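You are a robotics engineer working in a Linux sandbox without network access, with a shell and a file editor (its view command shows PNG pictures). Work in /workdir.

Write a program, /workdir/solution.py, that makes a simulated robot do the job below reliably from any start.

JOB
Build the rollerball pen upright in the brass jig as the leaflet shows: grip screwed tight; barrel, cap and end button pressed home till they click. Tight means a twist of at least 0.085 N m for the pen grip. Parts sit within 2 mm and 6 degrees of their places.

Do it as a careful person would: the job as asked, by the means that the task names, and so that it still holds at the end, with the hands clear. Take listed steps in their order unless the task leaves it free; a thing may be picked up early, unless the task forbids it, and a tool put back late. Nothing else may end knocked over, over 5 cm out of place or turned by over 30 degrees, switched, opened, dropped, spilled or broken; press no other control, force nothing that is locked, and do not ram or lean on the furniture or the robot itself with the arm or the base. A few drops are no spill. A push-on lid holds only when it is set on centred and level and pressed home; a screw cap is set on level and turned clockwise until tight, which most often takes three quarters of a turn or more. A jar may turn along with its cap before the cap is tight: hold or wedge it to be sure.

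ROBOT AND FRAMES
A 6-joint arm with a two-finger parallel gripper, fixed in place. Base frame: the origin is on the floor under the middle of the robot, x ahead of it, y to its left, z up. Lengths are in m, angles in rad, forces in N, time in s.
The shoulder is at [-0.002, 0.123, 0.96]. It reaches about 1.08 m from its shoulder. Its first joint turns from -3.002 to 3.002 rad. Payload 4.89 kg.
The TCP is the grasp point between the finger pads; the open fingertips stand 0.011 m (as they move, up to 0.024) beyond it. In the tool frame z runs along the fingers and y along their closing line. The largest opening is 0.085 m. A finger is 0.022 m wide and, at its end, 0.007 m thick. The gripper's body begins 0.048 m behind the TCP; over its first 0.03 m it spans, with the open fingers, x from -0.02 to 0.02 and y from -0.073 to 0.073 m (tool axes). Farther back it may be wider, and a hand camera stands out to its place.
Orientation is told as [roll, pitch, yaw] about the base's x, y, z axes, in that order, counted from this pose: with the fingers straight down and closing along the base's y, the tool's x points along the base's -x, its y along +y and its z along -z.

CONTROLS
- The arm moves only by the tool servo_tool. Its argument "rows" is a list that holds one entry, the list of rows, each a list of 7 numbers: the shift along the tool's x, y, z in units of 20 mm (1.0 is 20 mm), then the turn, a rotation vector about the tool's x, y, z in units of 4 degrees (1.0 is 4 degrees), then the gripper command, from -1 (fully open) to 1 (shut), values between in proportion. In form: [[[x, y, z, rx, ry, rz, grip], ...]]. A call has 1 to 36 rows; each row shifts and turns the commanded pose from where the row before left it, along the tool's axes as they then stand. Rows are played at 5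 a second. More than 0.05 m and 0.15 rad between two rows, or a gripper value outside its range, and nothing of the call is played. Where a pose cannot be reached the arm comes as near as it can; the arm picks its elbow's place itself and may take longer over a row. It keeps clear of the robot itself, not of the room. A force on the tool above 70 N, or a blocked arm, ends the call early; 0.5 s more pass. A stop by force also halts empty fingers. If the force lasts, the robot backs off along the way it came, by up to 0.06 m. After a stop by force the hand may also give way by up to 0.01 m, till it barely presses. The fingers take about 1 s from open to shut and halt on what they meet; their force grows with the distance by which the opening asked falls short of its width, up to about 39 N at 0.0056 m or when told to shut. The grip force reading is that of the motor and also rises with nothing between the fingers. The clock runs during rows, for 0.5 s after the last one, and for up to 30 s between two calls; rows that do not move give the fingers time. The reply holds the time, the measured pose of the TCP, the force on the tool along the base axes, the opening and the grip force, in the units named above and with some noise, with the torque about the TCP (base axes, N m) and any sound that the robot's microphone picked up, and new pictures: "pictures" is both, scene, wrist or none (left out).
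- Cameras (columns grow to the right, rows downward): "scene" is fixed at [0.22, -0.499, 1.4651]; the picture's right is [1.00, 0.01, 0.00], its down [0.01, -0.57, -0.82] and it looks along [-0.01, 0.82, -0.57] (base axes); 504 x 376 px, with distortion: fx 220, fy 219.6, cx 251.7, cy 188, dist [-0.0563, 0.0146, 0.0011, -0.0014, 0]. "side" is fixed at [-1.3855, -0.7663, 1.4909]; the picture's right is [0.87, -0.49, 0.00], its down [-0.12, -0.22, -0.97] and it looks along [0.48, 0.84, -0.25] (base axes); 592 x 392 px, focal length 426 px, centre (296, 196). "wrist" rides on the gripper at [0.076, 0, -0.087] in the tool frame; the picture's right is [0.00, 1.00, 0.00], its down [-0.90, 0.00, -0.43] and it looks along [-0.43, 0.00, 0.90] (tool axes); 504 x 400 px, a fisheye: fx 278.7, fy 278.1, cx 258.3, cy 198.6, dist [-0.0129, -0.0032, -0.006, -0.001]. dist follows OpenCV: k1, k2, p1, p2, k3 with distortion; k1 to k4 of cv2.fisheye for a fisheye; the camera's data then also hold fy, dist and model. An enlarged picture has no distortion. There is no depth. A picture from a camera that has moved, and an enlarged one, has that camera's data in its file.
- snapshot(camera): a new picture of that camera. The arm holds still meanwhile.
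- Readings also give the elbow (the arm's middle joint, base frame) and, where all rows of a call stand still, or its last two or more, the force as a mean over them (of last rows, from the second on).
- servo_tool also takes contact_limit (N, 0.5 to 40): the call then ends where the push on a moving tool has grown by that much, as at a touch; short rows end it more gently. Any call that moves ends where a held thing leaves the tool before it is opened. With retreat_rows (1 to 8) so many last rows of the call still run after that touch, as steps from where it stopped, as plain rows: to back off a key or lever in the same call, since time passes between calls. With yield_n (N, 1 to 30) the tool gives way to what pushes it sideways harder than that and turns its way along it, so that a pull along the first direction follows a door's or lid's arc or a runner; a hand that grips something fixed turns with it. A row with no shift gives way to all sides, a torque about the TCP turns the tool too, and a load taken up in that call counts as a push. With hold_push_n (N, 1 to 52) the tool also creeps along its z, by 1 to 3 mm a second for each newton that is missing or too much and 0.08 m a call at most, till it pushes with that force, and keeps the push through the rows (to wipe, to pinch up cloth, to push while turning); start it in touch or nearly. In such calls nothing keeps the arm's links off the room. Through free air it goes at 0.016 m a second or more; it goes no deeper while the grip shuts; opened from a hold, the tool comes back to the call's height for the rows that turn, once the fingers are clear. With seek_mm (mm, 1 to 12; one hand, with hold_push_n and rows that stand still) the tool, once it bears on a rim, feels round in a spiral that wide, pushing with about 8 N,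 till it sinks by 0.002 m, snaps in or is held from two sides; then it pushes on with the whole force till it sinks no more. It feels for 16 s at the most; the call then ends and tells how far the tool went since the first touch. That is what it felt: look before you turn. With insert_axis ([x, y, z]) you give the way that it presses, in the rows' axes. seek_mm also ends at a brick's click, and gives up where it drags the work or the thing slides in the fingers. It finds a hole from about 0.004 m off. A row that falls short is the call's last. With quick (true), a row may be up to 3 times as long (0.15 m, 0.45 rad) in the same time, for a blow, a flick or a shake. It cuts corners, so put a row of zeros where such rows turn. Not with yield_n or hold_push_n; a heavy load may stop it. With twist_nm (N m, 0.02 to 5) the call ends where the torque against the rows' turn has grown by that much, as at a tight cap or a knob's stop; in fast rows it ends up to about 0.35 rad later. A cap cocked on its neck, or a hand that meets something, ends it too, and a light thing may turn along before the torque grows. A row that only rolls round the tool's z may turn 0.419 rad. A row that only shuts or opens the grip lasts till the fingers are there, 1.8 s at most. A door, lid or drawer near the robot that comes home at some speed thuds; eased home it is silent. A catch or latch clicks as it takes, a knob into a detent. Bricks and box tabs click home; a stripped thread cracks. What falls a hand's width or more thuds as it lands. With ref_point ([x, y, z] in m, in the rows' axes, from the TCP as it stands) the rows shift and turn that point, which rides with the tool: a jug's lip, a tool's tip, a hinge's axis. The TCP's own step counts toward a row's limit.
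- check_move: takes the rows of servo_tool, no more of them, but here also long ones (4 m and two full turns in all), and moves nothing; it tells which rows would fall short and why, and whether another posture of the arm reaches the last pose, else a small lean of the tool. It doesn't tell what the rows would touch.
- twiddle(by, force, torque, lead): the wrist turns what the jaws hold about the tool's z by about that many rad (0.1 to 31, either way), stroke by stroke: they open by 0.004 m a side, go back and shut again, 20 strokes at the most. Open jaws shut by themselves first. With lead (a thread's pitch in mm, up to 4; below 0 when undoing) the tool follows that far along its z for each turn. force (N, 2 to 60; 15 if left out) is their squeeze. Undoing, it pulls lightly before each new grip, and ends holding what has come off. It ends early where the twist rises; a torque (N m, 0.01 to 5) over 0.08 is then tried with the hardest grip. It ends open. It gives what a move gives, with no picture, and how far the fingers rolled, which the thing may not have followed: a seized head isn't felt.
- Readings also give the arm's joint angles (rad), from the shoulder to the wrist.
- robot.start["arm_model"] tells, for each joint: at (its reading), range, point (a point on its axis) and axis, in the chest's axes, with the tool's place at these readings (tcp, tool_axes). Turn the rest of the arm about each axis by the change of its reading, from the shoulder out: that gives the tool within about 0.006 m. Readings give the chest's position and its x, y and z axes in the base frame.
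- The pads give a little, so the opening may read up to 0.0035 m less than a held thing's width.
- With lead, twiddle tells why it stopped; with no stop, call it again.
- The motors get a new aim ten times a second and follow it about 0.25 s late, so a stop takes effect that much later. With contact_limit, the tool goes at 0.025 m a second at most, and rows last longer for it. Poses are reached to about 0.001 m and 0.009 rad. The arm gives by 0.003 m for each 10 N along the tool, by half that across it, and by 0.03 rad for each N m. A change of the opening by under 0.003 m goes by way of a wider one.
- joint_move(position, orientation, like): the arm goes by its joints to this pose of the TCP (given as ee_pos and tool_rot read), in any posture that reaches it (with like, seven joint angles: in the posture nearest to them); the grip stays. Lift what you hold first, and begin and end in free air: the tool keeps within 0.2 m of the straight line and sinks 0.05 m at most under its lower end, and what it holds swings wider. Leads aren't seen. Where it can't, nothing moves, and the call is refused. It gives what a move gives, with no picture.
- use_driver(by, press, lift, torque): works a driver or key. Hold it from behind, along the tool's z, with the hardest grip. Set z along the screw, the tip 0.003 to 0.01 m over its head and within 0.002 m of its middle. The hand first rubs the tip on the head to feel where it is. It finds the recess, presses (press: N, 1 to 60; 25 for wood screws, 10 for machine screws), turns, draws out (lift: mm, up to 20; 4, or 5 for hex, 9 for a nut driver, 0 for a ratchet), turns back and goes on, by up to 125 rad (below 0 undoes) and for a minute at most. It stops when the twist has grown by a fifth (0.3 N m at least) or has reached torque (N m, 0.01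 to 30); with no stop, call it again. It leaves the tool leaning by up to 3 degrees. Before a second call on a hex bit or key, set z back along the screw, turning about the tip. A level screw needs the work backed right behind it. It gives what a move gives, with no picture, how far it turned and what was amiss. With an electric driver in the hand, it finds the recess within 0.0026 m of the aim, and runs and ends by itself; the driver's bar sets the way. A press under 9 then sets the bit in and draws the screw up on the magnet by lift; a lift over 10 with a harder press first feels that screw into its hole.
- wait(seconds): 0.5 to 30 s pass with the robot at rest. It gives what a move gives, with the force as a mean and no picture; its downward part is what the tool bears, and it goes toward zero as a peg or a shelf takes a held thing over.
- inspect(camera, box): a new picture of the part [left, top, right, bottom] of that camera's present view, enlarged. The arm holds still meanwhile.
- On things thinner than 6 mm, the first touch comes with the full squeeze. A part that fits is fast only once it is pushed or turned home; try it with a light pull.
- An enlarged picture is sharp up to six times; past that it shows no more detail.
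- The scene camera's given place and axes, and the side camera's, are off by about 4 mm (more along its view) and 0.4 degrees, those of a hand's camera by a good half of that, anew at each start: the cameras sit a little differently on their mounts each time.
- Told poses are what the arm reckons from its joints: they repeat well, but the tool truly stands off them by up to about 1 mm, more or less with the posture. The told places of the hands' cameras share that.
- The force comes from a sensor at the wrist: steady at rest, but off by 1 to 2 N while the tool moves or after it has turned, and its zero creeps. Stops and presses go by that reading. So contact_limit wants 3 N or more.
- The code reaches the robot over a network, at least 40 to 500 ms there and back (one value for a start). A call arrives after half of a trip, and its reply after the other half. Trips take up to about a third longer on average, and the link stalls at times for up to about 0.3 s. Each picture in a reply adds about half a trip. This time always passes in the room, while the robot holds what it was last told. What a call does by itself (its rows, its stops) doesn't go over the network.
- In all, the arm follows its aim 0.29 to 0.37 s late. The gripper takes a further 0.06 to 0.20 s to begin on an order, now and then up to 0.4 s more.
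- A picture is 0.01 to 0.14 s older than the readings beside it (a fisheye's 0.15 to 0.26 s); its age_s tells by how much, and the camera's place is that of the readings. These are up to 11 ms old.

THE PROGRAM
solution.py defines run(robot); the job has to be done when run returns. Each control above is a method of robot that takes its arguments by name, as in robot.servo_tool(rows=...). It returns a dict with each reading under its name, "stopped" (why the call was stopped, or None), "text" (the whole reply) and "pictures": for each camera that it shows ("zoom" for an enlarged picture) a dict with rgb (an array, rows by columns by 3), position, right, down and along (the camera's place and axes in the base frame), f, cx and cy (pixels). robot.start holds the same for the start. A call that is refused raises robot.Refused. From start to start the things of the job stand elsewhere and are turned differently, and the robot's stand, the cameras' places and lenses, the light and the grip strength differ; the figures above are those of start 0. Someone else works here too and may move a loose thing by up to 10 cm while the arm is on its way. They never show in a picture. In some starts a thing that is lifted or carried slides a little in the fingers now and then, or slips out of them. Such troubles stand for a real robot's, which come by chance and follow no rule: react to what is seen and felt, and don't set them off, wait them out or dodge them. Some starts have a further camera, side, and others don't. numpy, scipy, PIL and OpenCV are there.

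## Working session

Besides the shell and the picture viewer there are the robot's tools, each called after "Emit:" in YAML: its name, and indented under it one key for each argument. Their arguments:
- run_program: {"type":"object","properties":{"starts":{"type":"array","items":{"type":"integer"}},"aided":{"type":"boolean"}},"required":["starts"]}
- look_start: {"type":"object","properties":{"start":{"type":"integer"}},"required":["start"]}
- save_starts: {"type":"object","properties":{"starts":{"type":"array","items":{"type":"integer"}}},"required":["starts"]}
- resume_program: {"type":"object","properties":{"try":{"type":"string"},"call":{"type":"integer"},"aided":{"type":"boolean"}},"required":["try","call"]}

Start 0 reads:
t: 0.0
ee_pos: [0.426, 0.3338, 1.2277]
tool_rot: [0.0, 0.0, 0.0]
contact_force: [0.0, 0.0, 0.0]
torque: [0.0, 0.0, 0.0]
grip_width: 0.0851
grip_force: 0.1
joint angles: [0.466, -0.014, 0.0, 1.367, 1.353, 1.571, 0.466]
elbow: [0.052, 0.004, 1.385]
chest position: [0.0, -0.0001, 0.96]
chest axes: [[1.0, 0.0, 0.0], [0.0, 1.0, 0.0], [0.0, 0.0, 1.0]]
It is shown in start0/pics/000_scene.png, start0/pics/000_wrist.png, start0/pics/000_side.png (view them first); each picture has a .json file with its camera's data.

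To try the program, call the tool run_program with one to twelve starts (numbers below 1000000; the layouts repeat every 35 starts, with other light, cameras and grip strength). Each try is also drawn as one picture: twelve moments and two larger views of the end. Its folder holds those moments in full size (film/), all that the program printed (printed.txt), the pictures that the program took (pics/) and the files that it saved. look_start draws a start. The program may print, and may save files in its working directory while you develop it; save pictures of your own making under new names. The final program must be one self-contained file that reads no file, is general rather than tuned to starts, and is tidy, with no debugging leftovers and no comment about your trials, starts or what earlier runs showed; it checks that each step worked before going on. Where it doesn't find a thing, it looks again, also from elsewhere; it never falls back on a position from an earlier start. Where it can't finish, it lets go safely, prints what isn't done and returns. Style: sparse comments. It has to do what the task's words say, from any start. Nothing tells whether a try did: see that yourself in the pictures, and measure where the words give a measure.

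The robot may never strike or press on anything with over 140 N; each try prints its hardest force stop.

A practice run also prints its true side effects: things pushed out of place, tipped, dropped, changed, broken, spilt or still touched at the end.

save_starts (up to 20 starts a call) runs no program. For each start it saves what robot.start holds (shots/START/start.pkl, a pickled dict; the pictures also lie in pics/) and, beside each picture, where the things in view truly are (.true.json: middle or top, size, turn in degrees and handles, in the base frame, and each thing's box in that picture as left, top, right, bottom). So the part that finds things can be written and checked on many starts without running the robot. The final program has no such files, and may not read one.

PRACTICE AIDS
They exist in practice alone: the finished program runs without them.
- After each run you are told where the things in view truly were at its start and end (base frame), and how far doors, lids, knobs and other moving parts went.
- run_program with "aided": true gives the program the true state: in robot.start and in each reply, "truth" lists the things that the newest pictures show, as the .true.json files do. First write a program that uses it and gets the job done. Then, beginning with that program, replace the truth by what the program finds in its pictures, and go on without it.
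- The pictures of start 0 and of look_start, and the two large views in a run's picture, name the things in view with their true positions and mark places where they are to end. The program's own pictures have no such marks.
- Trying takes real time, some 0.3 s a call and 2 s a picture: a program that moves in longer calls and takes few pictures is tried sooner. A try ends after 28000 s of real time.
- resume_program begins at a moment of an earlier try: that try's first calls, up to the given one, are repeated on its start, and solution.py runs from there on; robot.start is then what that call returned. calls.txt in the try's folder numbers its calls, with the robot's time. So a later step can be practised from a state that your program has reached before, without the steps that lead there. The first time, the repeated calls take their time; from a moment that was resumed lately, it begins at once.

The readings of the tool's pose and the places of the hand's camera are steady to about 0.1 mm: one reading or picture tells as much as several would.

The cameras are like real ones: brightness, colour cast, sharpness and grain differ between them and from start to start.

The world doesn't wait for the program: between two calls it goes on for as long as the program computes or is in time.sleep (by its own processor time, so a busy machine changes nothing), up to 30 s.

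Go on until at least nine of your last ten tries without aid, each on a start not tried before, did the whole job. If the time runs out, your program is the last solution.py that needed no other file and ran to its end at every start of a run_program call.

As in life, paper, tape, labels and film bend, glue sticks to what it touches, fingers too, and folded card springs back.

```bash
cd /workdir; ls -laR . | head -50; cat start0/pics/*.json; nproc; free -g; python3 --version
```

```text
.:
total 16
drwxr-xr-x  4 agent agent 4096 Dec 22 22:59 .
drwxr-xr-x 22 root  root  4096 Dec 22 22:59 ..
drwxr-xr-x  2 agent agent 4096 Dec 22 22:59 pics
drwxr-xr-x  3 agent agent 4096 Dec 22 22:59 start0

./pics:
total 8
drwxr-xr-x 2 agent agent 4096 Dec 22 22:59 .
drwxr-xr-x 4 agent agent 4096 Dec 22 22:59 ..

./start0:
total 12
drwxr-xr-x 3 agent agent 4096 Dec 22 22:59 .
drwxr-xr-x 4 agent agent 4096 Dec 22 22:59 ..
drwxr-xr-x 2 agent agent 4096 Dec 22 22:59 pics

./start0/pics:
total 928
drwxr-xr-x 2 agent agent   4096 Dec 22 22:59 .
drwxr-xr-x 3 agent agent   4096 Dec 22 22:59 ..
-rw-r--r-- 1 agent agent    274 Jan  1  1970 000_scene.json
-rw-r--r-- 1 agent agent 263307 Jan  1  1970 000_scene.png
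-rw-r--r-- 1 agent agent    199 Jan  1  1970 000_side.json
-rw-r--r-- 1 agent agent 397380 Jan  1  1970 000_side.png
-rw-r--r-- 1 agent agent    272 Jan  1  1970 000_wrist.json
-rw-r--r-- 1 agent agent 259213 Jan  1  1970 000_wrist.png
{"position": [0.22, -0.499, 1.4651], "right": [0.9999, 0.0138, 0.0], "down": [0.0079, -0.5691, -0.8223], "along": [-0.0114, 0.8222, -0.5691], "f": 220.0, "cx": 251.7, "cy": 188.0, "fy": 219.6, "dist": [-0.0563, 0.0146, 0.0011, -0.0014, 0], "model": "radial", "age_s": 0.051}{"position": [-1.3855, -0.7663, 1.4909], "right": [0.8701, -0.4929, 0.0], "down": [-0.124, -0.2189, -0.9678], "along": [0.4771, 0.8421, -0.2516], "f": 425.5, "cx": 296.0, "cy": 196.0, "age_s": 0.042}{"position": [0.3507, 0.3346, 1.3148], "right": [-0.0012, 1.0, 0.0003], "down": [0.9022, 0.0009, 0.4312], "along": [0.4312, 0.0007, -0.9022], "f": 278.7, "cx": 258.3, "cy": 198.6, "fy": 278.1, "dist": [-0.0129, -0.0032, -0.006, -0.001], "model": "fisheye", "age_s": 0.187}2
               total        used        free      shared  buff/cache   available
Mem:               3           0           3           0           0           3
Swap:              0           0           0
Python 3.13.15
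```

View /workdir/start0/pics/000_scene.png

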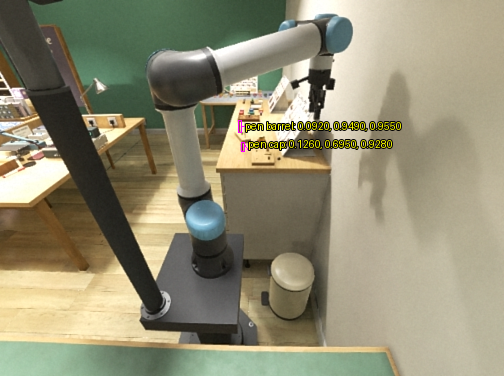

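View /workdir/start0/pics/000_wrist.png

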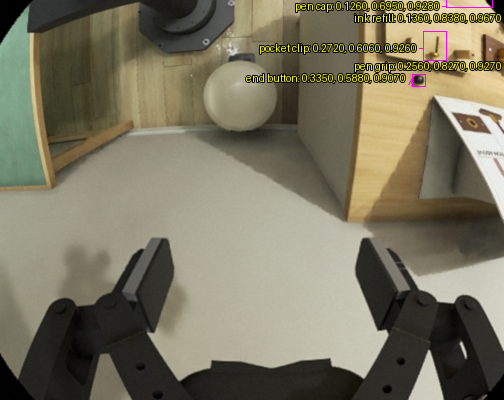

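View /workdir/start0/pics/000_side.png

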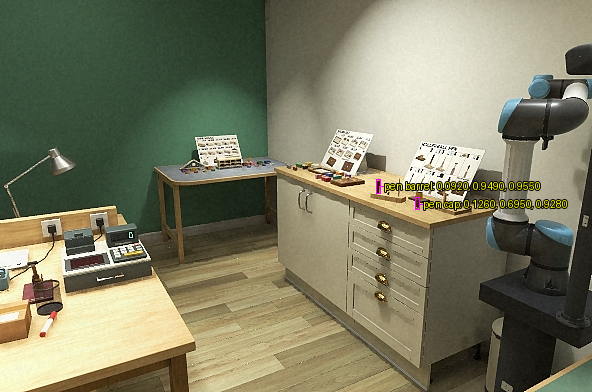

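Emit:
save_starts:
  starts: [0,1,2,3,4,5,6,7,8,9,10,11,12,13,14,15,16,17,18,19]

```text
shots/0: start.pkl, pics/000_scene.true.json, pics/000_wrist.true.json, pics/000_side.true.json
shots/1: start.pkl, pics/000_scene.true.json, pics/000_wrist.true.json, pics/000_side.true.json
shots/2: start.pkl, pics/000_scene.true.json, pics/000_wrist.true.json, pics/000_side.true.json
shots/3: start.pkl, pics/000_scene.true.json, pics/000_wrist.true.json, pics/000_side.true.json
shots/4: start.pkl, pics/000_scene.true.json, pics/000_wrist.true.json, pics/000_side.true.json
shots/5: start.pkl, pics/000_scene.true.json, pics/000_wrist.true.json, pics/000_side.true.json
shots/6: start.pkl, pics/000_scene.true.json, pics/000_wrist.true.json, pics/000_side.true.json
shots/7: start.pkl, pics/000_scene.true.json, pics/000_wrist.true.json, pics/000_side.true.json
shots/8: start.pkl, pics/000_scene.true.json, pics/000_wrist.true.json, pics/000_side.true.json
shots/9: start.pkl, pics/000_scene.true.json, pics/000_wrist.true.json, pics/000_side.true.json
shots/10: start.pkl, pics/000_scene.true.json, pics/000_wrist.true.json, pics/000_side.true.json
shots/11: start.pkl, pics/000_scene.true.json, pics/000_wrist.true.json, pics/000_side.true.json
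shots/12: start.pkl, pics/000_scene.true.json, pics/000_wrist.true.json, pics/000_side.true.json
shots/13: start.pkl, pics/000_scene.true.json, pics/000_wrist.true.json, pics/000_side.true.json
shots/14: start.pkl, pics/000_scene.true.json, pics/000_wrist.true.json, pics/000_side.true.json
shots/15: start.pkl, pics/000_scene.true.json, pics/000_wrist.true.json, pics/000_side.true.json
shots/16: start.pkl, pics/000_scene.true.json, pics/000_wrist.true.json, pics/000_side.true.json
shots/17: start.pkl, pics/000_scene.true.json, pics/000_wrist.true.json, pics/000_side.true.json
shots/18: start.pkl, pics/000_scene.true.json, pics/000_wrist.true.json, pics/000_side.true.json
shots/19: start.pkl, pics/000_scene.true.json, pics/000_wrist.true.json, pics/000_side.true.json
```

Emit:
look_start:
  start: 1

```text
t: 0.0
ee_pos: [0.2992, 0.3681, 1.2536]
tool_rot: [0.0, -0.002, 0.002]
contact_force: [0.0, 0.0, 0.0]
torque: [0.0, 0.0, 0.0]
grip_width: 0.0853
grip_force: 0.1
joint angles: [0.684, -0.134, 0.0, 1.41, 1.276, 1.571, 0.684]
elbow: [0.0111, -0.0313, 1.3809]
chest position: [0.0001, 0.0, 0.96]
chest axes: [[1.0, 0.0004, 0.0], [-0.0004, 1.0, 0.0], [0.0, 0.0, 1.0]]
pictures: runs/002_start1/pics/000_scene.png, runs/002_start1/pics/000_wrist.png, runs/002_start1/pics/000_side.png
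```

```bash
cd /workdir; for c in scene wrist side; do echo; cat shots/0/pics/000_$c.true.json; done; python3 -c "
import pickle,pprint
d=pickle.load(open('shots/0/start.pkl','rb'))
for k,v in d.items():
    if k=='pictures':
        for c,p in v.items(): print(c,{a:(b if a!='rgb' else b.shape) for a,b in p.items()})
    else: print(k,v)
"
```

```text
{"time_s": 0.0, "things": [{"name": "ink refill", "centre": [0.136, 0.838, 0.967], "size": [0.006, 0.006, 0.123], "yaw": -68.0, "tilt": 0, "foot_top_z": [0.906, 1.029]}, {"name": "pocket clip", "centre": [0.272, 0.606, 0.926], "size": [0.02, 0.018, 0.038], "yaw": 84.0, "tilt": 90, "foot_top_z": [0.913, 0.939]}, {"name": "pen barrel", "centre": [0.092, 0.949, 0.955], "size": [0.014, 0.016, 0.098], "yaw": -68.0, "tilt": 0, "foot_top_z": [0.906, 1.004], "box": [238, 120, 241, 132]}, {"name": "pen grip", "centre": [0.256, 0.827, 0.927], "size": [0.014, 0.014, 0.03], "yaw": -74.0, "tilt": 0, "foot_top_z": [0.912, 0.942]}, {"name": "pen cap", "centre": [0.126, 0.695, 0.928], "size": [0.018, 0.018, 0.057], "yaw": 4.0, "tilt": 0, "foot_top_z": [0.9, 0.957], "box": [241, 142, 244, 151]}, {"name": "end button", "centre": [0.335, 0.588, 0.907], "size": [0.016, 0.016, 0.014], "yaw": 104.0, "tilt": 0, "foot_top_z": [0.9, 0.914]}]}
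{"time_s": 0.0, "things": [{"name": "ink refill", "centre": [0.136, 0.838, 0.967], "size": [0.006, 0.006, 0.123], "yaw": -68.0, "tilt": 0, "foot_top_z": [0.906, 1.029], "box": [508, 7, 526, 28]}, {"name": "pocket clip", "centre": [0.272, 0.606, 0.926], "size": [0.02, 0.018, 0.038], "yaw": 84.0, "tilt": 90, "foot_top_z": [0.913, 0.939], "box": [423, 31, 446, 60]}, {"name": "pen barrel", "centre": [0.092, 0.949, 0.955], "size": [0.014, 0.016, 0.098], "yaw": -68.0, "tilt": 0, "foot_top_z": [0.906, 1.004]}, {"name": "pen grip", "centre": [0.256, 0.827, 0.927], "size": [0.014, 0.014, 0.03], "yaw": -74.0, "tilt": 0, "foot_top_z": [0.912, 0.942], "box": [506, 60, 523, 78]}, {"name": "pen cap", "centre": [0.126, 0.695, 0.928], "size": [0.018, 0.018, 0.057], "yaw": 4.0, "tilt": 0, "foot_top_z": [0.9, 0.957], "box": [446, -35, 492, 7]}, {"name": "end button", "centre": [0.335, 0.588, 0.907], "size": [0.016, 0.016, 0.014], "yaw": 104.0, "tilt": 0, "foot_top_z": [0.9, 0.914], "box": [412, 74, 425, 86]}]}
{"time_s": 0.0, "things": [{"name": "ink refill", "centre": [0.136, 0.838, 0.967], "size": [0.006, 0.006, 0.123], "yaw": -68.0, "tilt": 0, "foot_top_z": [0.906, 1.029]}, {"name": "pocket clip", "centre": [0.272, 0.606, 0.926], "size": [0.02, 0.018, 0.038], "yaw": 84.0, "tilt": 90, "foot_top_z": [0.913, 0.939]}, {"name": "pen barrel", "centre": [0.092, 0.949, 0.955], "size": [0.014, 0.016, 0.098], "yaw": -68.0, "tilt": 0, "foot_top_z": [0.906, 1.004], "box": [376, 179, 380, 193]}, {"name": "pen grip", "centre": [0.256, 0.827, 0.927], "size": [0.014, 0.014, 0.03], "yaw": -74.0, "tilt": 0, "foot_top_z": [0.912, 0.942]}, {"name": "pen cap", "centre": [0.126, 0.695, 0.928], "size": [0.018, 0.018, 0.057], "yaw": 4.0, "tilt": 0, "foot_top_z": [0.9, 0.957], "box": [415, 197, 419, 209]}, {"name":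 "end button", "centre": [0.335, 0.588, 0.907], "size": [0.016, 0.016, 0.014], "yaw": 104.0, "tilt": 0, "foot_top_z": [0.9, 0.914]}]}stopped None
text t: 0.0
ee_pos: [0.426, 0.3338, 1.2277]
tool_rot: [0.0, 0.0, 0.0]
contact_force: [0.0, 0.0, 0.0]
torque: [0.0, 0.0, 0.0]
grip_width: 0.0851
grip_force: 0.1
joint angles: [0.466, -0.014, 0.0, 1.367, 1.353, 1.571, 0.466]
elbow: [0.052, 0.004, 1.385]
chest position: [0.0, -0.0001, 0.96]
chest axes: [[1.0, 0.0, 0.0], [0.0, 1.0, 0.0], [0.0, 0.0, 1.0]]
t 0.0
ee_pos [0.426, 0.3338, 1.2277]
tool_rot [0.0, 0.0, 0.0]
contact_force [0.0, 0.0, 0.0]
torque [0.0, 0.0, 0.0]
grip_width 0.0851
grip_force 0.1
joint angles [0.466, -0.014, 0.0, 1.367, 1.353, 1.571, 0.466]
elbow [0.052, 0.004, 1.385]
chest position [0.0, -0.0001, 0.96]
chest axes [[1.0, 0.0, 0.0], [0.0, 1.0, 0.0], [0.0, 0.0, 1.0]]
scene {'position': array([ 0.22  , -0.499 ,  1.4651]), 'right': array([0.9999, 0.0138, 0.    ]), 'down': array([ 0.0079, -0.5691, -0.8223]), 'along': array([-0.0114,  0.8222, -0.5691]), 'f': 220.0, 'cx': 251.7, 'cy': 188.0, 'fy': 219.6, 'dist': array([-0.0563,  0.0146,  0.0011, -0.0014,  0.    ]), 'model': 'radial', 'age_s': 0.051, 'rgb': (376, 504, 3)}
wrist {'position': array([0.3507, 0.3346, 1.3148]), 'right': array([-1.2e-03,  1.0e+00,  3.0e-04]), 'down': array([9.022e-01, 9.000e-04, 4.312e-01]), 'along': array([ 4.312e-01,  7.000e-04, -9.022e-01]), 'f': 278.7, 'cx': 258.3, 'cy': 198.6, 'fy': 278.1, 'dist': array([-0.0129, -0.0032, -0.006 , -0.001 ]), 'model': 'fisheye', 'age_s': 0.187, 'rgb': (400, 504, 3)}
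side {'position': array([-1.3855, -0.7663,  1.4909]), 'right': array([ 0.8701, -0.4929,  0.    ]), 'down': array([-0.124 , -0.2189, -0.9678]), 'along': array([ 0.4771,  0.8421, -0.2516]), 'f': 425.5, 'cx': 296.0, 'cy': 196.0, 'age_s': 0.042, 'rgb': (392, 592, 3)}
arm_model {'at': [0.46565, -0.01326, 0.0, 1.36589, 1.35228, 1.57062, 0.46565], 'range': [[-2.96706, 2.96706], [-1.65806, 1.95477], [0.0, 0.0], [0.03491, 2.86234], [-1.15192, 4.76475], [-2.96706, 2.96706], [-3.05433, 3.05433]], 'point': [[0.06, 0.0, 0.0], [-0.002, 0.1233, 0.0], [-0.002, 0.1233, 0.0], [0.0518, 0.0037, 0.425], [0.3938, 0.1756, 0.5098], [0.3367, 0.289, 0.5098], [0.4261, 0.3339, 0.4098]], 'axis': [[0.0, 0.0, 1.0], [-0.449, 0.8935, 0.0], [0.0, 0.0, 0.0], [-0.449, 0.8935, 0.0], [0.449, -0.8935, 0.0], [-0.8935, -0.449, 0.0003], [-0.0003, 0.0001, -1.0]], 'slides': [False, False, False, False, False, False, False], 'tcp': [0.426, 0.3339, 0.2678], 'tool_axes': [[-1.0, 0.0, 0.0003], [0.0, 1.0, 0.0001], [-0.0003, 0.0001, -1.0]]}
```

View /workdir/runs/002_start1/pics/000_scene.png

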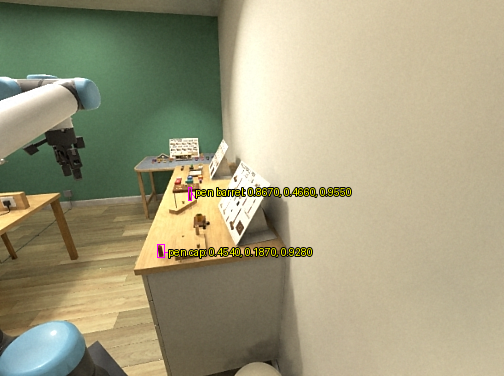

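View /workdir/runs/002_start1/pics/000_wrist.png

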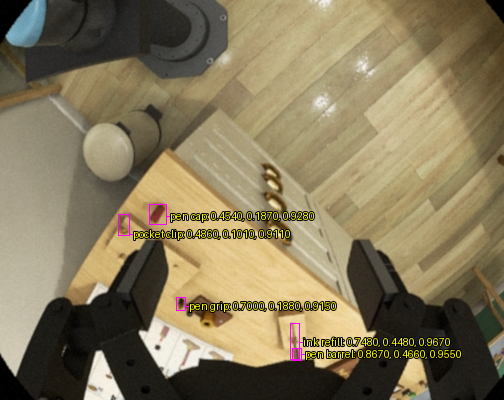

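Emit:
save_starts:
  starts: [20,21,22,23,24,25,26,27,28,29,30,31,32,33,34]

```text
shots/20: start.pkl, pics/000_scene.true.json, pics/000_wrist.true.json, pics/000_side.true.json
shots/21: start.pkl, pics/000_scene.true.json, pics/000_wrist.true.json, pics/000_side.true.json
shots/22: start.pkl, pics/000_scene.true.json, pics/000_wrist.true.json, pics/000_side.true.json
shots/23: start.pkl, pics/000_scene.true.json, pics/000_wrist.true.json, pics/000_side.true.json
shots/24: start.pkl, pics/000_scene.true.json, pics/000_wrist.true.json, pics/000_side.true.json
shots/25: start.pkl, pics/000_scene.true.json, pics/000_wrist.true.json, pics/000_side.true.json
shots/26: start.pkl, pics/000_scene.true.json, pics/000_wrist.true.json, pics/000_side.true.json
shots/27: start.pkl, pics/000_scene.true.json, pics/000_wrist.true.json, pics/000_side.true.json
shots/28: start.pkl, pics/000_scene.true.json, pics/000_wrist.true.json, pics/000_side.true.json
shots/29: start.pkl, pics/000_scene.true.json, pics/000_wrist.true.json, pics/000_side.true.json
shots/30: start.pkl, pics/000_scene.true.json, pics/000_wrist.true.json, pics/000_side.true.json
shots/31: start.pkl, pics/000_scene.true.json, pics/000_wrist.true.json, pics/000_side.true.json
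shots/32: start.pkl, pics/000_scene.true.json, pics/000_wrist.true.json, pics/000_side.true.json
shots/33: start.pkl, pics/000_scene.true.json, pics/000_wrist.true.json, pics/000_side.true.json
shots/34: start.pkl, pics/000_scene.true.json, pics/000_wrist.true.json, pics/000_side.true.json
```

```bash
cd /workdir; mkdir -p tools tmp; cat > tools/summ.py <<'E'
import pickle,json,glob,numpy as np
for s in range(35):
    d=pickle.load(open(f'shots/{s}/start.pkl','rb'))
    th={}
    for f in glob.glob(f'shots/{s}/pics/*.true.json'):
        for t in json.load(open(f))['things']: th[t['name']]=t
    print(s,'ee',d['ee_pos'],'rot',d['tool_rot'],'cams',list(d['pictures']),'scene',np.round(d['pictures']['scene']['position'],2),np.round(d['pictures']['scene']['along'],2),'chest',d['chest position'])
    for n,t in sorted(th.items()): print('    ',n,t['centre'],t['size'],t['yaw'],t['tilt'],t['foot_top_z'])
E
python3 tools/summ.py
```

```text
0 ee [0.426, 0.3338, 1.2277] rot [0.0, 0.0, 0.0] cams ['scene', 'wrist', 'side'] scene [ 0.22 -0.5   1.47] [-0.01  0.82 -0.57] chest [0.0, -0.0001, 0.96]
     end button [0.335, 0.588, 0.907] [0.016, 0.016, 0.014] 104.0 0 [0.9, 0.914]
     ink refill [0.136, 0.838, 0.967] [0.006, 0.006, 0.123] -68.0 0 [0.906, 1.029]
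     pen barrel [0.092, 0.949, 0.955] [0.014, 0.016, 0.098] -68.0 0 [0.906, 1.004]
     pen cap [0.126, 0.695, 0.928] [0.018, 0.018, 0.057] 4.0 0 [0.9, 0.957]
     pen grip [0.256, 0.827, 0.927] [0.014, 0.014, 0.03] -74.0 0 [0.912, 0.942]
     pocket clip [0.272, 0.606, 0.926] [0.02, 0.018, 0.038] 84.0 90 [0.913, 0.939]
1 ee [0.2992, 0.3681, 1.2536] rot [0.0, -0.002, 0.002] cams ['scene', 'wrist', 'side'] scene [ 0.05 -0.5   1.47] [ 0.79  0.5  -0.35] chest [0.0001, 0.0, 0.96]
     ink refill [0.748, 0.448, 0.967] [0.006, 0.006, 0.123] -171.0 0 [0.906, 1.029]
     pen barrel [0.867, 0.466, 0.955] [0.014, 0.016, 0.098] -171.0 0 [0.906, 1.004]
     pen cap [0.454, 0.187, 0.928] [0.018, 0.018, 0.057] 141.0 0 [0.9, 0.957]
     pen grip [0.7, 0.188, 0.915] [0.014, 0.014, 0.03] 5.0 0 [0.9, 0.93]
     pocket clip [0.486, 0.101, 0.911] [0.02, 0.018, 0.038] -133.0 36 [0.888, 0.934]
2 ee [0.4447, 0.2777, 1.2207] rot [0.003, -0.003, 0.003] cams ['scene', 'wrist', 'side'] scene [ 0.05 -0.5   1.47] [ 0.8   0.41 -0.44] chest [-0.0, 0.0001, 0.96]
     ink refill [0.797, 0.45, 0.967] [0.006, 0.006, 0.123] -144.0 0 [0.906, 1.029]
     peg board [0.624, 0.159, 0.934] [0.18, 0.12, 0.069] -139.0 0 [0.9, 0.969]
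     pen barrel [0.894, 0.522, 0.955] [0.014, 0.016, 0.098] -144.0 0 [0.906, 1.004]
     pen cap [0.602, 0.258, 0.928] [0.018, 0.018, 0.057] 1.0 0 [0.9, 0.957]
     pen grip [0.722, 0.24, 0.915] [0.014, 0.014, 0.03] 36.0 0 [0.9, 0.93]
     pocket clip [0.683, 0.231, 0.914] [0.02, 0.018, 0.038] 63.0 46 [0.894, 0.934]
3 ee [0.5559, -0.0713, 1.2074] rot [0.0, 0.0, 0.002] cams ['scene', 'wrist', 'side'] scene [0.22 0.5  1.62] [ 0.43 -0.49 -0.76] chest [-0.0, -0.0, 0.9599]
     end button [0.486, 0.046, 0.907] [0.016, 0.016, 0.014] 137.0 0 [0.9, 0.914]
     ink refill [0.671, 0.425, 0.967] [0.006, 0.006, 0.123] -160.0 0 [0.906, 1.029]
     leaflet [0.8, 0.196, 1.033] [0.42, 0.193, 0.265] -143.0 0 [0.9, 1.165]
     pen barrel [0.784, 0.466, 0.955] [0.014, 0.016, 0.098] -160.0 0 [0.906, 1.004]
     pen cap [0.618, 0.255, 0.94] [0.018, 0.018, 0.057] -39.0 0 [0.912, 0.969]
     pen grip [0.38, 0.201, 0.933] [0.014, 0.014, 0.03] 109.0 0 [0.918, 0.948]
     pocket clip [0.456, 0.271, 0.925] [0.02, 0.018, 0.038] 64.0 87 [0.912, 0.938]
     trim ring [0.728, 0.445, 0.94] [0.018, 0.018, 0.004] -160.0 0 [0.938, 0.942]
4 ee [0.389, 0.2521, 1.1538] rot [-0.001, 0.0, 0.002] cams ['scene', 'wrist', 'side'] scene [0.4  0.65 1.46] [ 0.08 -0.51 -0.86] chest [-0.0001, 0.0, 0.9599]
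     end button [0.566, 0.364, 0.907] [0.016, 0.016, 0.014] 169.0 0 [0.9, 0.914]
     ink refill [0.745, 0.382, 0.967] [0.006, 0.006, 0.123] -130.0 0 [0.906, 1.029]
     leaflet [0.776, 0.116, 1.033] [0.42, 0.193, 0.265] -136.0 0 [0.9, 1.165]
     peg board [0.492, 0.153, 0.934] [0.18, 0.12, 0.069] -138.0 0 [0.9, 0.969]
     pen barrel [0.823, 0.473, 0.955] [0.014, 0.016, 0.098] -130.0 0 [0.906, 1.004]
     pen cap [0.693, 0.253, 0.928] [0.018, 0.018, 0.057] 41.0 0 [0.9, 0.957]
     pen grip [0.549, 0.318, 0.915] [0.014, 0.014, 0.03] -12.0 0 [0.9, 0.93]
     pocket clip [0.573, 0.173, 0.926] [0.02, 0.018, 0.038] -151.0 90 [0.913, 0.939]Traceback (most recent call last):
  File "/workdir/tools/summ.py", line 8, in <module>
    for n,t in sorted(th.items()): print('    ',n,t['centre'],t['size'],t['yaw'],t['tilt'],t['foot_top_z'])
                                                              ~^^^^^^^^
KeyError: 'size'
```

```bash
cd /workdir; cat > tools/summ.py <<'E'
import pickle,json,glob,numpy as np
for s in range(35):
    d=pickle.load(open(f'shots/{s}/start.pkl','rb'))
    th={}
    for f in glob.glob(f'shots/{s}/pics/*.true.json'):
        for t in json.load(open(f))['things']: th[t['name']]=t
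    print(s,'ee',np.round(d['ee_pos'],2),'cams',len(d['pictures']),'scene',np.round(d['pictures']['scene']['position'],2),np.round(d['pictures']['scene']['along'],2))
    for n,t in sorted(th.items()):
        if 'size' in t: print('    ',n,t['centre'],t['yaw'],t['tilt'],t['foot_top_z'][0], t['size'] if n not in('end button','ink refill','pen barrel','pen cap','pen grip','pocket clip','leaflet','peg board') else '')
        else: print('    ',t)
E
python3 tools/summ.py
```

```text
0 ee [0.43 0.33 1.23] cams 3 scene [ 0.22 -0.5   1.47] [-0.01  0.82 -0.57]
     end button [0.335, 0.588, 0.907] 104.0 0 0.9 
     ink refill [0.136, 0.838, 0.967] -68.0 0 0.906 
     pen barrel [0.092, 0.949, 0.955] -68.0 0 0.906 
     pen cap [0.126, 0.695, 0.928] 4.0 0 0.9 
     pen grip [0.256, 0.827, 0.927] -74.0 0 0.912 
     pocket clip [0.272, 0.606, 0.926] 84.0 90 0.913 
1 ee [0.3  0.37 1.25] cams 3 scene [ 0.05 -0.5   1.47] [ 0.79  0.5  -0.35]
     ink refill [0.748, 0.448, 0.967] -171.0 0 0.906 
     pen barrel [0.867, 0.466, 0.955] -171.0 0 0.906 
     pen cap [0.454, 0.187, 0.928] 141.0 0 0.9 
     pen grip [0.7, 0.188, 0.915] 5.0 0 0.9 
     pocket clip [0.486, 0.101, 0.911] -133.0 36 0.888 
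2 ee [0.44 0.28 1.22] cams 3 scene [ 0.05 -0.5   1.47] [ 0.8   0.41 -0.44]
     ink refill [0.797, 0.45, 0.967] -144.0 0 0.906 
     peg board [0.624, 0.159, 0.934] -139.0 0 0.9 
     pen barrel [0.894, 0.522, 0.955] -144.0 0 0.906 
     pen cap [0.602, 0.258, 0.928] 1.0 0 0.9 
     pen grip [0.722, 0.24, 0.915] 36.0 0 0.9 
     pocket clip [0.683, 0.231, 0.914] 63.0 46 0.894 
3 ee [ 0.56 -0.07  1.21] cams 3 scene [0.22 0.5  1.62] [ 0.43 -0.49 -0.76]
     end button [0.486, 0.046, 0.907] 137.0 0 0.9 
     ink refill [0.671, 0.425, 0.967] -160.0 0 0.906 
     leaflet [0.8, 0.196, 1.033] -143.0 0 0.9 
     pen barrel [0.784, 0.466, 0.955] -160.0 0 0.906 
     pen cap [0.618, 0.255, 0.94] -39.0 0 0.912 
     pen grip [0.38, 0.201, 0.933] 109.0 0 0.918 
     pocket clip [0.456, 0.271, 0.925] 64.0 87 0.912 
     trim ring [0.728, 0.445, 0.94] -160.0 0 0.938 [0.018, 0.018, 0.004]
4 ee [0.39 0.25 1.15] cams 3 scene [0.4  0.65 1.46] [ 0.08 -0.51 -0.86]
     end button [0.566, 0.364, 0.907] 169.0 0 0.9 
     ink refill [0.745, 0.382, 0.967] -130.0 0 0.906 
     leaflet [0.776, 0.116, 1.033] -136.0 0 0.9 
     peg board [0.492, 0.153, 0.934] -138.0 0 0.9 
     pen barrel [0.823, 0.473, 0.955] -130.0 0 0.906 
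     pen cap [0.693, 0.253, 0.928] 41.0 0 0.9 
     pen grip [0.549, 0.318, 0.915] -12.0 0 0.9 
     pocket clip [0.573, 0.173, 0.926] -151.0 90 0.913 
     {'name': 'top drawer', 'centre': [0.619, 0.301, 0.779], 'handles': [[0.455, 0.464, 0.795]], 'moves': 'slides', 'axis': [-0.71, 0.71, 0.0], 'now': 0.0, 'shut_open': [0.0, 0.475], 'box': [151, 189, 306, 299]}
     trim ring [0.784, 0.427, 0.94] -130.0 0 0.938 [0.018, 0.018, 0.004]
5 ee [ 0.53 -0.17  1.21] cams 3 scene [0.4  0.5  1.46] [ 0.19 -0.75 -0.63]
     end button [0.556, 0.17, 0.907] 8.0 0 0.9 
     ink refill [0.661, 0.268, 0.967] -159.0 0 0.906 
     leaflet [0.751, 0.002, 1.033] -135.0 0 0.9 
     peg board [0.536, 0.077, 0.934] -152.0 0 0.9 
     pen barrel [0.774, 0.311, 0.955] -159.0 0 0.906 
     pen cap [0.51, 0.239, 0.928] -135.0 0 0.9 
     pen grip [0.716, 0.145, 0.915] 174.0 0 0.9 
     pocket clip [0.508, 0.108, 0.925] 67.0 87 0.912 
     trim ring [0.718, 0.29, 0.94] -159.0 0 0.938 [0.018, 0.018, 0.004]
6 ee [0.3 0.4 1.2] cams 3 scene [ 0.05 -0.5   1.47] [ 0.83  0.55 -0.07]
     end button [0.46, 0.193, 0.907] 169.0 0 0.9 
     ink refill [0.84, 0.302, 0.967] -140.0 0 0.906 
     pen barrel [0.932, 0.379, 0.955] -140.0 0 0.906 
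     pen cap [0.671, 0.264, 0.928] 142.0 0 0.9 
     pen grip [0.604, 0.09, 0.933] -21.0 0 0.918 
     pocket clip [0.616, 0.057, 0.925] 0.0 87 0.912 
7 ee [ 0.4  -0.2   1.24] cams 3 scene [0.05 0.5  1.62] [ 0.46 -0.47 -0.75]
     end button [0.711, -0.144, 0.919] -155.0 0 0.912 
     ink refill [0.586, -0.048, 0.967] -113.0 0 0.906 
     pen barrel [0.633, 0.063, 0.955] -113.0 0 0.906 
     pen cap [0.638, -0.179, 0.928] -56.0 0 0.9 
     pen grip [0.822, -0.072, 0.915] -13.0 0 0.9 
     pen parts block [0.61, 0.008, 0.922] -113.0 0 0.9 [0.18, 0.06, 0.044]
8 ee [0.32 0.39 1.21] cams 3 scene [ 0.22 -0.5   1.47] [ 0.57  0.62 -0.54]
     end button [0.702, 0.343, 0.907] 171.0 0 0.9 
     ink refill [0.736, 0.289, 0.967] -145.0 0 0.906 
     peg board [0.566, 0.163, 0.934] -106.0 0 0.9 
     pen barrel [0.834, 0.359, 0.955] -145.0 0 0.906 
     pen cap [0.855, 0.181, 0.928] 125.0 0 0.9 
     pen grip [0.615, 0.16, 0.933] -51.0 0 0.918 
     pocket clip [0.576, 0.086, 0.926] 108.0 90 0.913 
9 ee [0.44 0.35 1.22] cams 3 scene [0.05 0.65 1.47] [ 0.77 -0.18 -0.62]
     end button [0.513, 0.292, 0.907] 110.0 0 0.9 
     ink refill [0.722, 0.259, 0.967] -141.0 0 0.906 
     peg board [0.441, 0.157, 0.934] -139.0 0 0.9 
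     pen barrel [0.814, 0.335, 0.955] -141.0 0 0.906 
     pen cap [0.657, 0.178, 0.928] 133.0 0 0.9 
     pen grip [0.665, 0.394, 0.915] 120.0 0 0.9 
     pocket clip [0.455, 0.15, 0.925] -11.0 87 0.912 
10 ee [0.47 0.12 1.26] cams 3 scene [0.05 0.5  1.47] [ 0.84 -0.41 -0.36]
     end button [0.548, 0.34, 0.907] 179.0 0 0.9 
     ink refill [0.701, 0.425, 0.967] -99.0 0 0.906 
     peg board [0.548, 0.187, 0.934] -147.0 0 0.9 
     pen barrel [0.72, 0.544, 0.955] -99.0 0 0.906 
     pen cap [0.607, 0.23, 0.946] -88.0 0 0.918 
     pocket clip [0.582, 0.18, 0.925] -3.0 87 0.912 
     trim ring [0.71, 0.485, 0.94] -99.0 0 0.938 [0.018, 0.018, 0.004]
11 ee [0.55 0.08 1.19] cams 3 scene [ 0.05 -0.5   1.47] [ 0.75  0.44 -0.48]
     end button [0.609, 0.043, 0.907] -13.0 0 0.9 
     ink refill [0.689, 0.414, 0.967] -149.0 0 0.906 
     leaflet [0.841, 0.217, 1.033] -130.0 0 0.9 
     peg board [0.447, 0.211, 0.934] -135.0 0 0.9 
     pen barrel [0.792, 0.475, 0.955] -149.0 0 0.906 
     pen cap [0.412, 0.222, 0.946] 122.0 0 0.918 
     pen grip [0.385, 0.167, 0.933] 94.0 0 0.918 
     pocket clip [0.47, 0.195, 0.926] 109.0 90 0.913 
     trim ring [0.74, 0.445, 0.94] -149.0 0 0.938 [0.018, 0.018, 0.004]
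12 ee [0.33 0.35 1.18] cams 3 scene [ 0.05 -0.5   1.47] [ 0.72  0.51 -0.46]
     end button [0.456, 0.122, 0.907] -145.0 180 0.9 
     ink refill [0.658, 0.422, 0.967] -157.0 0 0.906 
     peg board [0.546, 0.194, 0.934] -123.0 0 0.9 
     pen barrel [0.768, 0.469, 0.955] -157.0 0 0.906 
     pen cap [0.516, 0.226, 0.946] 12.0 0 0.918 
     pen grip [0.588, 0.453, 0.915] 166.0 0 0.9 
13 ee [0.34 0.33 1.25] cams 3 scene [0.4  0.65 1.46] [ 0.15 -0.75 -0.65]
     end button [0.675, 0.081, 0.907] 6.0 0 0.9 
     ink refill [0.67, 0.261, 0.967] -129.0 0 0.906 
     pen barrel [0.745, 0.355, 0.955] -129.0 0 0.906 
     pen cap [0.569, 0.201, 0.928] 78.0 0 0.9 
     pen grip [0.493, 0.01, 0.933] 141.0 0 0.918 
     pocket clip [0.535, -0.032, 0.926] -26.0 90 0.913 
     trim ring [0.708, 0.308, 0.94] -129.0 0 0.938 [0.018, 0.018, 0.004]
14 ee [0.33 0.21 1.23] cams 3 scene [0.05 0.5  1.46] [ 0.73 -0.09 -0.68]
     end button [0.38, 0.245, 0.907] 126.0 0 0.9 
     ink refill [0.672, 0.474, 0.967] -106.0 0 0.906 
     peg board [0.536, 0.217, 0.934] -143.0 0 0.9 
     pen barrel [0.705, 0.59, 0.955] -106.0 0 0.906 
     pen cap [0.592, 0.357, 0.928] 18.0 0 0.9 
     pen grip [0.58, 0.3, 0.933] 89.0 0 0.918 
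     pocket clip [0.54, 0.175, 0.926] 12.0 90 0.913 
15 ee [0.45 0.05 1.18] cams 3 scene [0.22 0.65 1.62] [ 0.31 -0.63 -0.71]
     end button [0.465, 0.275, 0.907] -27.0 0 0.9 
     ink refill [0.784, 0.418, 0.967] -152.0 0 0.906 
     leaflet [0.789, 0.146, 1.033] -136.0 0 0.9 
     peg board [0.536, 0.206, 0.934] -137.0 0 0.9 
     pen barrel [0.89, 0.474, 0.955] -152.0 0 0.906 
     pen cap [0.638, 0.335, 0.94] -56.0 0 0.912 
     pen grip [0.457, 0.315, 0.915] 180.0 0 0.9 
     pocket clip [0.543, 0.176, 0.925] 27.0 87 0.912 
16 ee [ 0.46 -0.12  1.26] cams 3 scene [0.22 0.65 1.62] [ 0.55 -0.53 -0.65]
     ink refill [0.767, 0.372, 0.967] -145.0 0 0.906 
     pen barrel [0.865, 0.441, 0.955] -145.0 0 0.906 
     pen cap [0.694, 0.084, 0.928] -155.0 0 0.9 
     pen grip [0.658, 0.312, 0.915] 58.0 0 0.9 
     pocket clip [0.475, 0.164, 0.925] 27.0 87 0.912 
17 ee [0.22 0.42 1.25] cams 3 scene [0.22 0.65 1.47] [ 0.54 -0.71 -0.46]
     end button [0.59, 0.457, 0.907] -77.0 0 0.9 
     ink refill [0.694, 0.429, 0.967] -134.0 0 0.906 
     peg board [0.439, 0.261, 0.934] -98.0 0 0.9 
     pen barrel [0.776, 0.516, 0.955] -134.0 0 0.906 
     pen cap [0.547, 0.353, 0.928] 121.0 0 0.9 
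     pen grip [0.576, 0.412, 0.915] 137.0 0 0.9 
     pocket clip [0.423, 0.19, 0.925] 50.0 87 0.912 
     trim ring [0.735, 0.472, 0.94] -134.0 0 0.938 [0.018, 0.018, 0.004]
18 ee [0.46 0.05 1.18] cams 3 scene [0.22 0.5  1.62] [ 0.33 -0.52 -0.78]
     end button [0.82, 0.21, 0.907] 107.0 0 0.9 
     ink refill [0.656, 0.37, 0.967] -133.0 0 0.906 
     peg board [0.554, 0.215, 0.934] -151.0 0 0.9 
     pen barrel [0.738, 0.458, 0.955] -133.0 0 0.906 
     pen cap [0.694, 0.32, 0.928] -14.0 0 0.9 
     pen grip [0.78, 0.227, 0.915] 74.0 0 0.9 
     pocket clip [0.545, 0.24, 0.926] 161.0 90 0.913 
19 ee [0.42 0.21 1.21] cams 3 scene [0.05 0.5  1.46] [ 0.74 -0.29 -0.6 ]
     end button [0.732, 0.12, 0.907] 0.0 0 0.9 
     ink refill [0.802, 0.293, 0.967] -137.0 0 0.906 
     peg board [0.609, 0.061, 0.934] -133.0 0 0.9 
     pen barrel [0.89, 0.374, 0.955] -137.0 0 0.906 
     pen cap [0.693, 0.305, 0.928] -27.0 0 0.9 
     pen grip [0.66, 0.175, 0.915] 112.0 0 0.9 
     pocket clip [0.606, 0.07, 0.925] -36.0 87 0.912 
20 ee [0.33 0.31 1.21] cams 3 scene [0.05 0.65 1.46] [ 0.31 -0.73 -0.61]
     end button [0.51, 0.239, 0.908] -137.0 90 0.898 
     ink refill [0.76, 0.323, 0.967] -133.0 0 0.906 
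     peg board [0.518, 0.129, 0.934] -130.0 0 0.9 
     pen barrel [0.841, 0.411, 0.955] -133.0 0 0.906 
     pen cap [0.599, 0.237, 0.928] 135.0 0 0.9 
21 ee [0.3  0.32 1.19] cams 3 scene [ 0.05 -0.65  1.47] [ 0.55  0.82 -0.16]
     end button [0.484, -0.013, 0.925] -122.0 0 0.918 
     ink refill [0.711, 0.277, 0.967] -142.0 0 0.906 
     pen barrel [0.805, 0.351, 0.955] -142.0 0 0.906 
     pen cap [0.504, 0.094, 0.928] -62.0 0 0.9 
     pen grip [0.675, 0.03, 0.915] -129.0 0 0.9 
     pocket clip [0.536, 0.002, 0.926] -51.0 90 0.913 
22 ee [0.56 0.02 1.22] cams 3 scene [ 0.22 -0.5   1.47] [ 0.22  0.85 -0.49]
     end button [0.737, 0.419, 0.907] 36.0 0 0.9 
     ink refill [0.677, 0.508, 0.967] -139.0 0 0.906 
     leaflet [0.888, 0.171, 1.033] -129.0 0 0.9 
     peg board [0.634, 0.251, 0.934] -135.0 0 0.9 
     pen barrel [0.767, 0.586, 0.955] -139.0 0 0.906 
     pen cap [0.872, 0.376, 0.928] 149.0 0 0.9 
     pen grip [0.673, 0.354, 0.915] 141.0 0 0.9 
     pocket clip [0.72, 0.215, 0.907] -21.0 87 0.894 
     trim ring [0.722, 0.547, 0.94] -139.0 0 0.938 [0.018, 0.018, 0.004]
23 ee [0.46 0.13 1.25] cams 3 scene [0.22 0.65 1.47] [ 0.73 -0.51 -0.45]
     end button [0.503, 0.246, 0.925] 158.0 0 0.918 
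     ink refill [0.723, 0.372, 0.967] -147.0 0 0.906 
     peg board [0.511, 0.327, 0.934] -107.0 0 0.9 
     pen barrel [0.824, 0.437, 0.955] -147.0 0 0.906 
     pen cap [0.639, 0.238, 0.928] -116.0 0 0.9 
     pen grip [0.456, 0.252, 0.933] -59.0 0 0.918 
     pocket clip [0.486, 0.31, 0.925] -115.0 87 0.912 
24 ee [0.5  0.09 1.19] cams 3 scene [0.05 0.65 1.47] [ 0.58 -0.62 -0.53]
     end button [0.579, 0.279, 0.925] -103.0 0 0.918 
     ink refill [0.73, 0.402, 0.967] -138.0 0 0.906 
     peg board [0.596, 0.226, 0.934] -154.0 0 0.9 
     pen barrel [0.819, 0.482, 0.955] -138.0 0 0.906 
     pen cap [0.522, 0.288, 0.909] -156.0 90 0.896 
     pen grip [0.628, 0.193, 0.933] -77.0 0 0.918 
     pocket clip [0.585, 0.253, 0.925] 15.0 87 0.912 
25 ee [0.36 0.24 1.22] cams 3 scene [ 0.05 -0.5   1.47] [ 0.87  0.37 -0.34]
     ink refill [0.698, 0.425, 0.967] -142.0 0 0.906 
     peg board [0.535, 0.13, 0.934] -146.0 0 0.9 
     pen barrel [0.793, 0.498, 0.955] -142.0 0 0.906 
     pen cap [0.496, 0.267, 0.928] 9.0 0 0.9 
     pen grip [0.689, 0.188, 0.915] -83.0 0 0.9 
     pocket clip [0.615, 0.132, 0.926] -168.0 90 0.913 
26 ee [0.44 0.37 1.17] cams 3 scene [0.05 0.65 1.46] [ 0.79 -0.06 -0.61]
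     end button [0.392, 0.207, 0.907] 52.0 0 0.9 
     ink refill [0.659, 0.425, 0.967] -170.0 0 0.906 
     peg board [0.497, 0.16, 0.934] -137.0 0 0.9 
     pen barrel [0.777, 0.445, 0.955] -170.0 0 0.906 
     pen cap [0.485, 0.028, 0.909] 22.0 90 0.896 
     pen grip [0.678, 0.217, 0.915] -107.0 0 0.9 
     pen parts block [0.718, 0.435, 0.922] -170.0 0 0.9 [0.18, 0.06, 0.044]
     pocket clip [0.517, 0.177, 0.925] 72.0 87 0.912 
     {'name': 'top drawer', 'centre': [0.619, 0.3, 0.779], 'handles': [[0.455, 0.464, 0.795]], 'moves': 'slides', 'axis': [-0.71, 0.71, 0.0], 'now': 0.0, 'shut_open': [0.0, 0.475], 'box': [239, 212, 402, 332]}
27 ee [0.51 0.   1.25] cams 3 scene [0.4  0.65 1.46] [ 0.23 -0.73 -0.64]
     end button [0.421, 0.276, 0.925] -83.0 0 0.918 
     ink refill [0.621, 0.464, 0.967] -133.0 0 0.906 
     leaflet [0.767, 0.203, 1.033] -136.0 0 0.9 
     peg board [0.463, 0.245, 0.934] -131.0 0 0.9 
     pen barrel [0.703, 0.551, 0.955] -133.0 0 0.906 
     pen cap [0.728, 0.392, 0.909] 118.0 90 0.898 
     pen grip [0.466, 0.144, 0.915] 65.0 0 0.9 
     pocket clip [0.446, 0.174, 0.926] -113.0 90 0.913 
     trim ring [0.662, 0.508, 0.94] -133.0 0 0.938 [0.018, 0.018, 0.004]
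28 ee [ 0.35 -0.32  1.21] cams 3 scene [0.22 0.65 1.47] [ 0.07 -0.98 -0.19]
     end button [0.605, -0.118, 0.925] -56.0 0 0.918 
     ink refill [0.876, -0.267, 0.967] -146.0 0 0.906 
     leaflet [0.698, -0.452, 1.033] -179.0 0 0.9 
     peg board [0.608, -0.153, 0.934] -162.0 0 0.9 
     pen barrel [0.976, -0.201, 0.955] -146.0 0 0.906 
     pen cap [0.773, -0.138, 0.928] -94.0 0 0.9 
     pen grip [0.754, -0.215, 0.927] -110.0 0 0.912 
     pocket clip [0.581, -0.174, 0.925] 56.0 87 0.912 
29 ee [0.38 0.26 1.2 ] cams 3 scene [0.05 0.65 1.62] [ 0.59 -0.09 -0.8 ]
     end button [0.52, 0.139, 0.925] 57.0 0 0.918 
     ink refill [0.63, 0.358, 0.967] -162.0 0 0.906 
     peg board [0.516, 0.154, 0.934] -121.0 0 0.9 
     pen barrel [0.744, 0.395, 0.955] -162.0 0 0.906 
     pen cap [0.769, 0.233, 0.928] -159.0 0 0.9 
     pen grip [0.456, 0.145, 0.933] 105.0 0 0.918 
     pen parts block [0.687, 0.376, 0.922] -162.0 0 0.9 [0.18, 0.06, 0.044]
     pocket clip [0.509, 0.069, 0.926] 107.0 90 0.913 
30 ee [ 0.54 -0.15  1.16] cams 3 scene [0.05 0.65 1.63] [ 0.32 -0.84 -0.43]
     end button [0.586, 0.164, 0.925] 103.0 0 0.918 
     ink refill [0.711, 0.398, 0.967] -169.0 0 0.906 
     peg board [0.573, 0.164, 0.934] -165.0 0 0.9 
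     pen barrel [0.829, 0.42, 0.955] -169.0 0 0.906 
     pen cap [0.488, 0.141, 0.946] 25.0 0 0.918 
     pen grip [0.672, 0.208, 0.907] 110.0 92 0.897 
     pocket clip [0.553, 0.202, 0.925] 20.0 87 0.912 
     trim ring [0.77, 0.409, 0.94] -169.0 0 0.938 [0.018, 0.018, 0.004]
31 ee [0.33 0.29 1.26] cams 3 scene [0.22 0.5  1.47] [ 0.69 -0.4  -0.61]
     end button [0.668, 0.065, 0.907] 82.0 0 0.9 
     ink refill [0.847, 0.282, 0.967] -119.0 0 0.906 
     peg board [0.556, 0.224, 0.934] -129.0 0 0.9 
     pen barrel [0.905, 0.387, 0.955] -119.0 0 0.906 
     pen cap [0.666, 0.191, 0.94] 101.0 0 0.912 
     pen grip [0.457, 0.213, 0.915] -127.0 0 0.9 
     pocket clip [0.589, 0.211, 0.925] -151.0 87 0.912 
32 ee [ 0.55 -0.09  1.17] cams 3 scene [0.22 0.5  1.46] [ 0.57 -0.48 -0.67]
     end button [0.611, 0.352, 0.907] -82.0 0 0.9 
     ink refill [0.684, 0.401, 0.967] -110.0 0 0.906 
     leaflet [0.809, 0.063, 1.033] -136.0 0 0.9 
     peg board [0.531, 0.133, 0.934] -152.0 0 0.9 
     pen barrel [0.726, 0.513, 0.955] -110.0 0 0.906 
     pen cap [0.621, 0.308, 0.909] -140.0 90 0.899 
     pen grip [0.745, 0.297, 0.915] 129.0 0 0.9 
     pocket clip [0.604, 0.146, 0.926] -102.0 90 0.913 
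     trim ring [0.705, 0.457, 0.94] -110.0 0 0.938 [0.018, 0.018, 0.004]
33 ee [ 0.53 -0.19  1.2 ] cams 3 scene [0.22 0.65 1.47] [ 0.41 -0.82 -0.4 ]
     end button [0.72, 0.098, 0.907] -26.0 0 0.9 
     ink refill [0.843, 0.339, 0.967] -99.0 0 0.906 
     pen barrel [0.863, 0.457, 0.955] -99.0 0 0.906 
     pen cap [0.635, 0.362, 0.928] -54.0 0 0.9 
     pen grip [0.639, 0.064, 0.915] 104.0 0 0.9 
     pocket clip [0.504, 0.108, 0.926] -144.0 90 0.913 
     trim ring [0.853, 0.398, 0.94] -99.0 0 0.938 [0.018, 0.018, 0.004]
34 ee [0.47 0.03 1.23] cams 3 scene [0.4  0.5  1.62] [ 0.24 -0.61 -0.76]
     end button [0.757, 0.128, 0.907] -124.0 0 0.9 
     ink refill [0.694, 0.292, 0.967] -115.0 0 0.906 
     leaflet [0.808, -0.045, 1.033] -126.0 0 0.9 
     peg board [0.557, 0.028, 0.934] -130.0 0 0.9 
     pen barrel [0.744, 0.402, 0.955] -115.0 0 0.906 
     pen cap [0.795, 0.191, 0.928] 7.0 0 0.9 
     pen grip [0.611, 0.173, 0.915] -19.0 0 0.9 
     pocket clip [0.482, 0.003, 0.925] 41.0 87 0.912 
     trim ring [0.719, 0.347, 0.94] -115.0 0 0.938 [0.018, 0.018, 0.004]
```

```bash
cd /workdir; cat > tools/mont.py <<'E'
import sys,cv2,numpy as np
def mont(files,out,cols=3,scale=1.0,label=True):
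    ims=[]
    for f in files:
        im=cv2.imread(f)
        if scale!=1: im=cv2.resize(im,None,fx=scale,fy=scale,interpolation=cv2.INTER_AREA if scale<1 else cv2.INTER_CUBIC)
        if label: cv2.putText(im,f[-28:],(3,14),cv2.FONT_HERSHEY_SIMPLEX,0.45,(0,255,255),1)
        ims.append(im)
    h=max(i.shape[0] for i in ims); w=max(i.shape[1] for i in ims)
    rows=(len(ims)+cols-1)//cols
    M=np.zeros((rows*h,cols*w,3),np.uint8)
    for k,i in enumerate(ims): M[k//cols*h:k//cols*h+i.shape[0],k%cols*w:k%cols*w+i.shape[1]]=i
    cv2.imwrite(out,M)
if __name__=='__main__':
    mont(sys.argv[4:],sys.argv[1],int(sys.argv[2]),float(sys.argv[3]))
E
python3 tools/mont.py tmp/m.png 3 1 shots/{3,4,5,7,18,28}/pics/000_scene.png shots/{3,4,5}/pics/000_wrist.png; python3 -c "import scipy,cv2,numpy,PIL;print(scipy.__version__,cv2.__version__,numpy.__version__)"; pip list 2>/dev/null; which gcc g++ clang
```

```text
1.16.1 4.12.0 2.3.5which: no gcc in (/usr/local/sbin:/usr/local/bin:/usr/sbin:/usr/bin:/sbin:/bin)
which: no g++ in (/usr/local/sbin:/usr/local/bin:/usr/sbin:/usr/bin:/sbin:/bin)
which: no clang in (/usr/local/sbin:/usr/local/bin:/usr/sbin:/usr/bin:/sbin:/bin)
```

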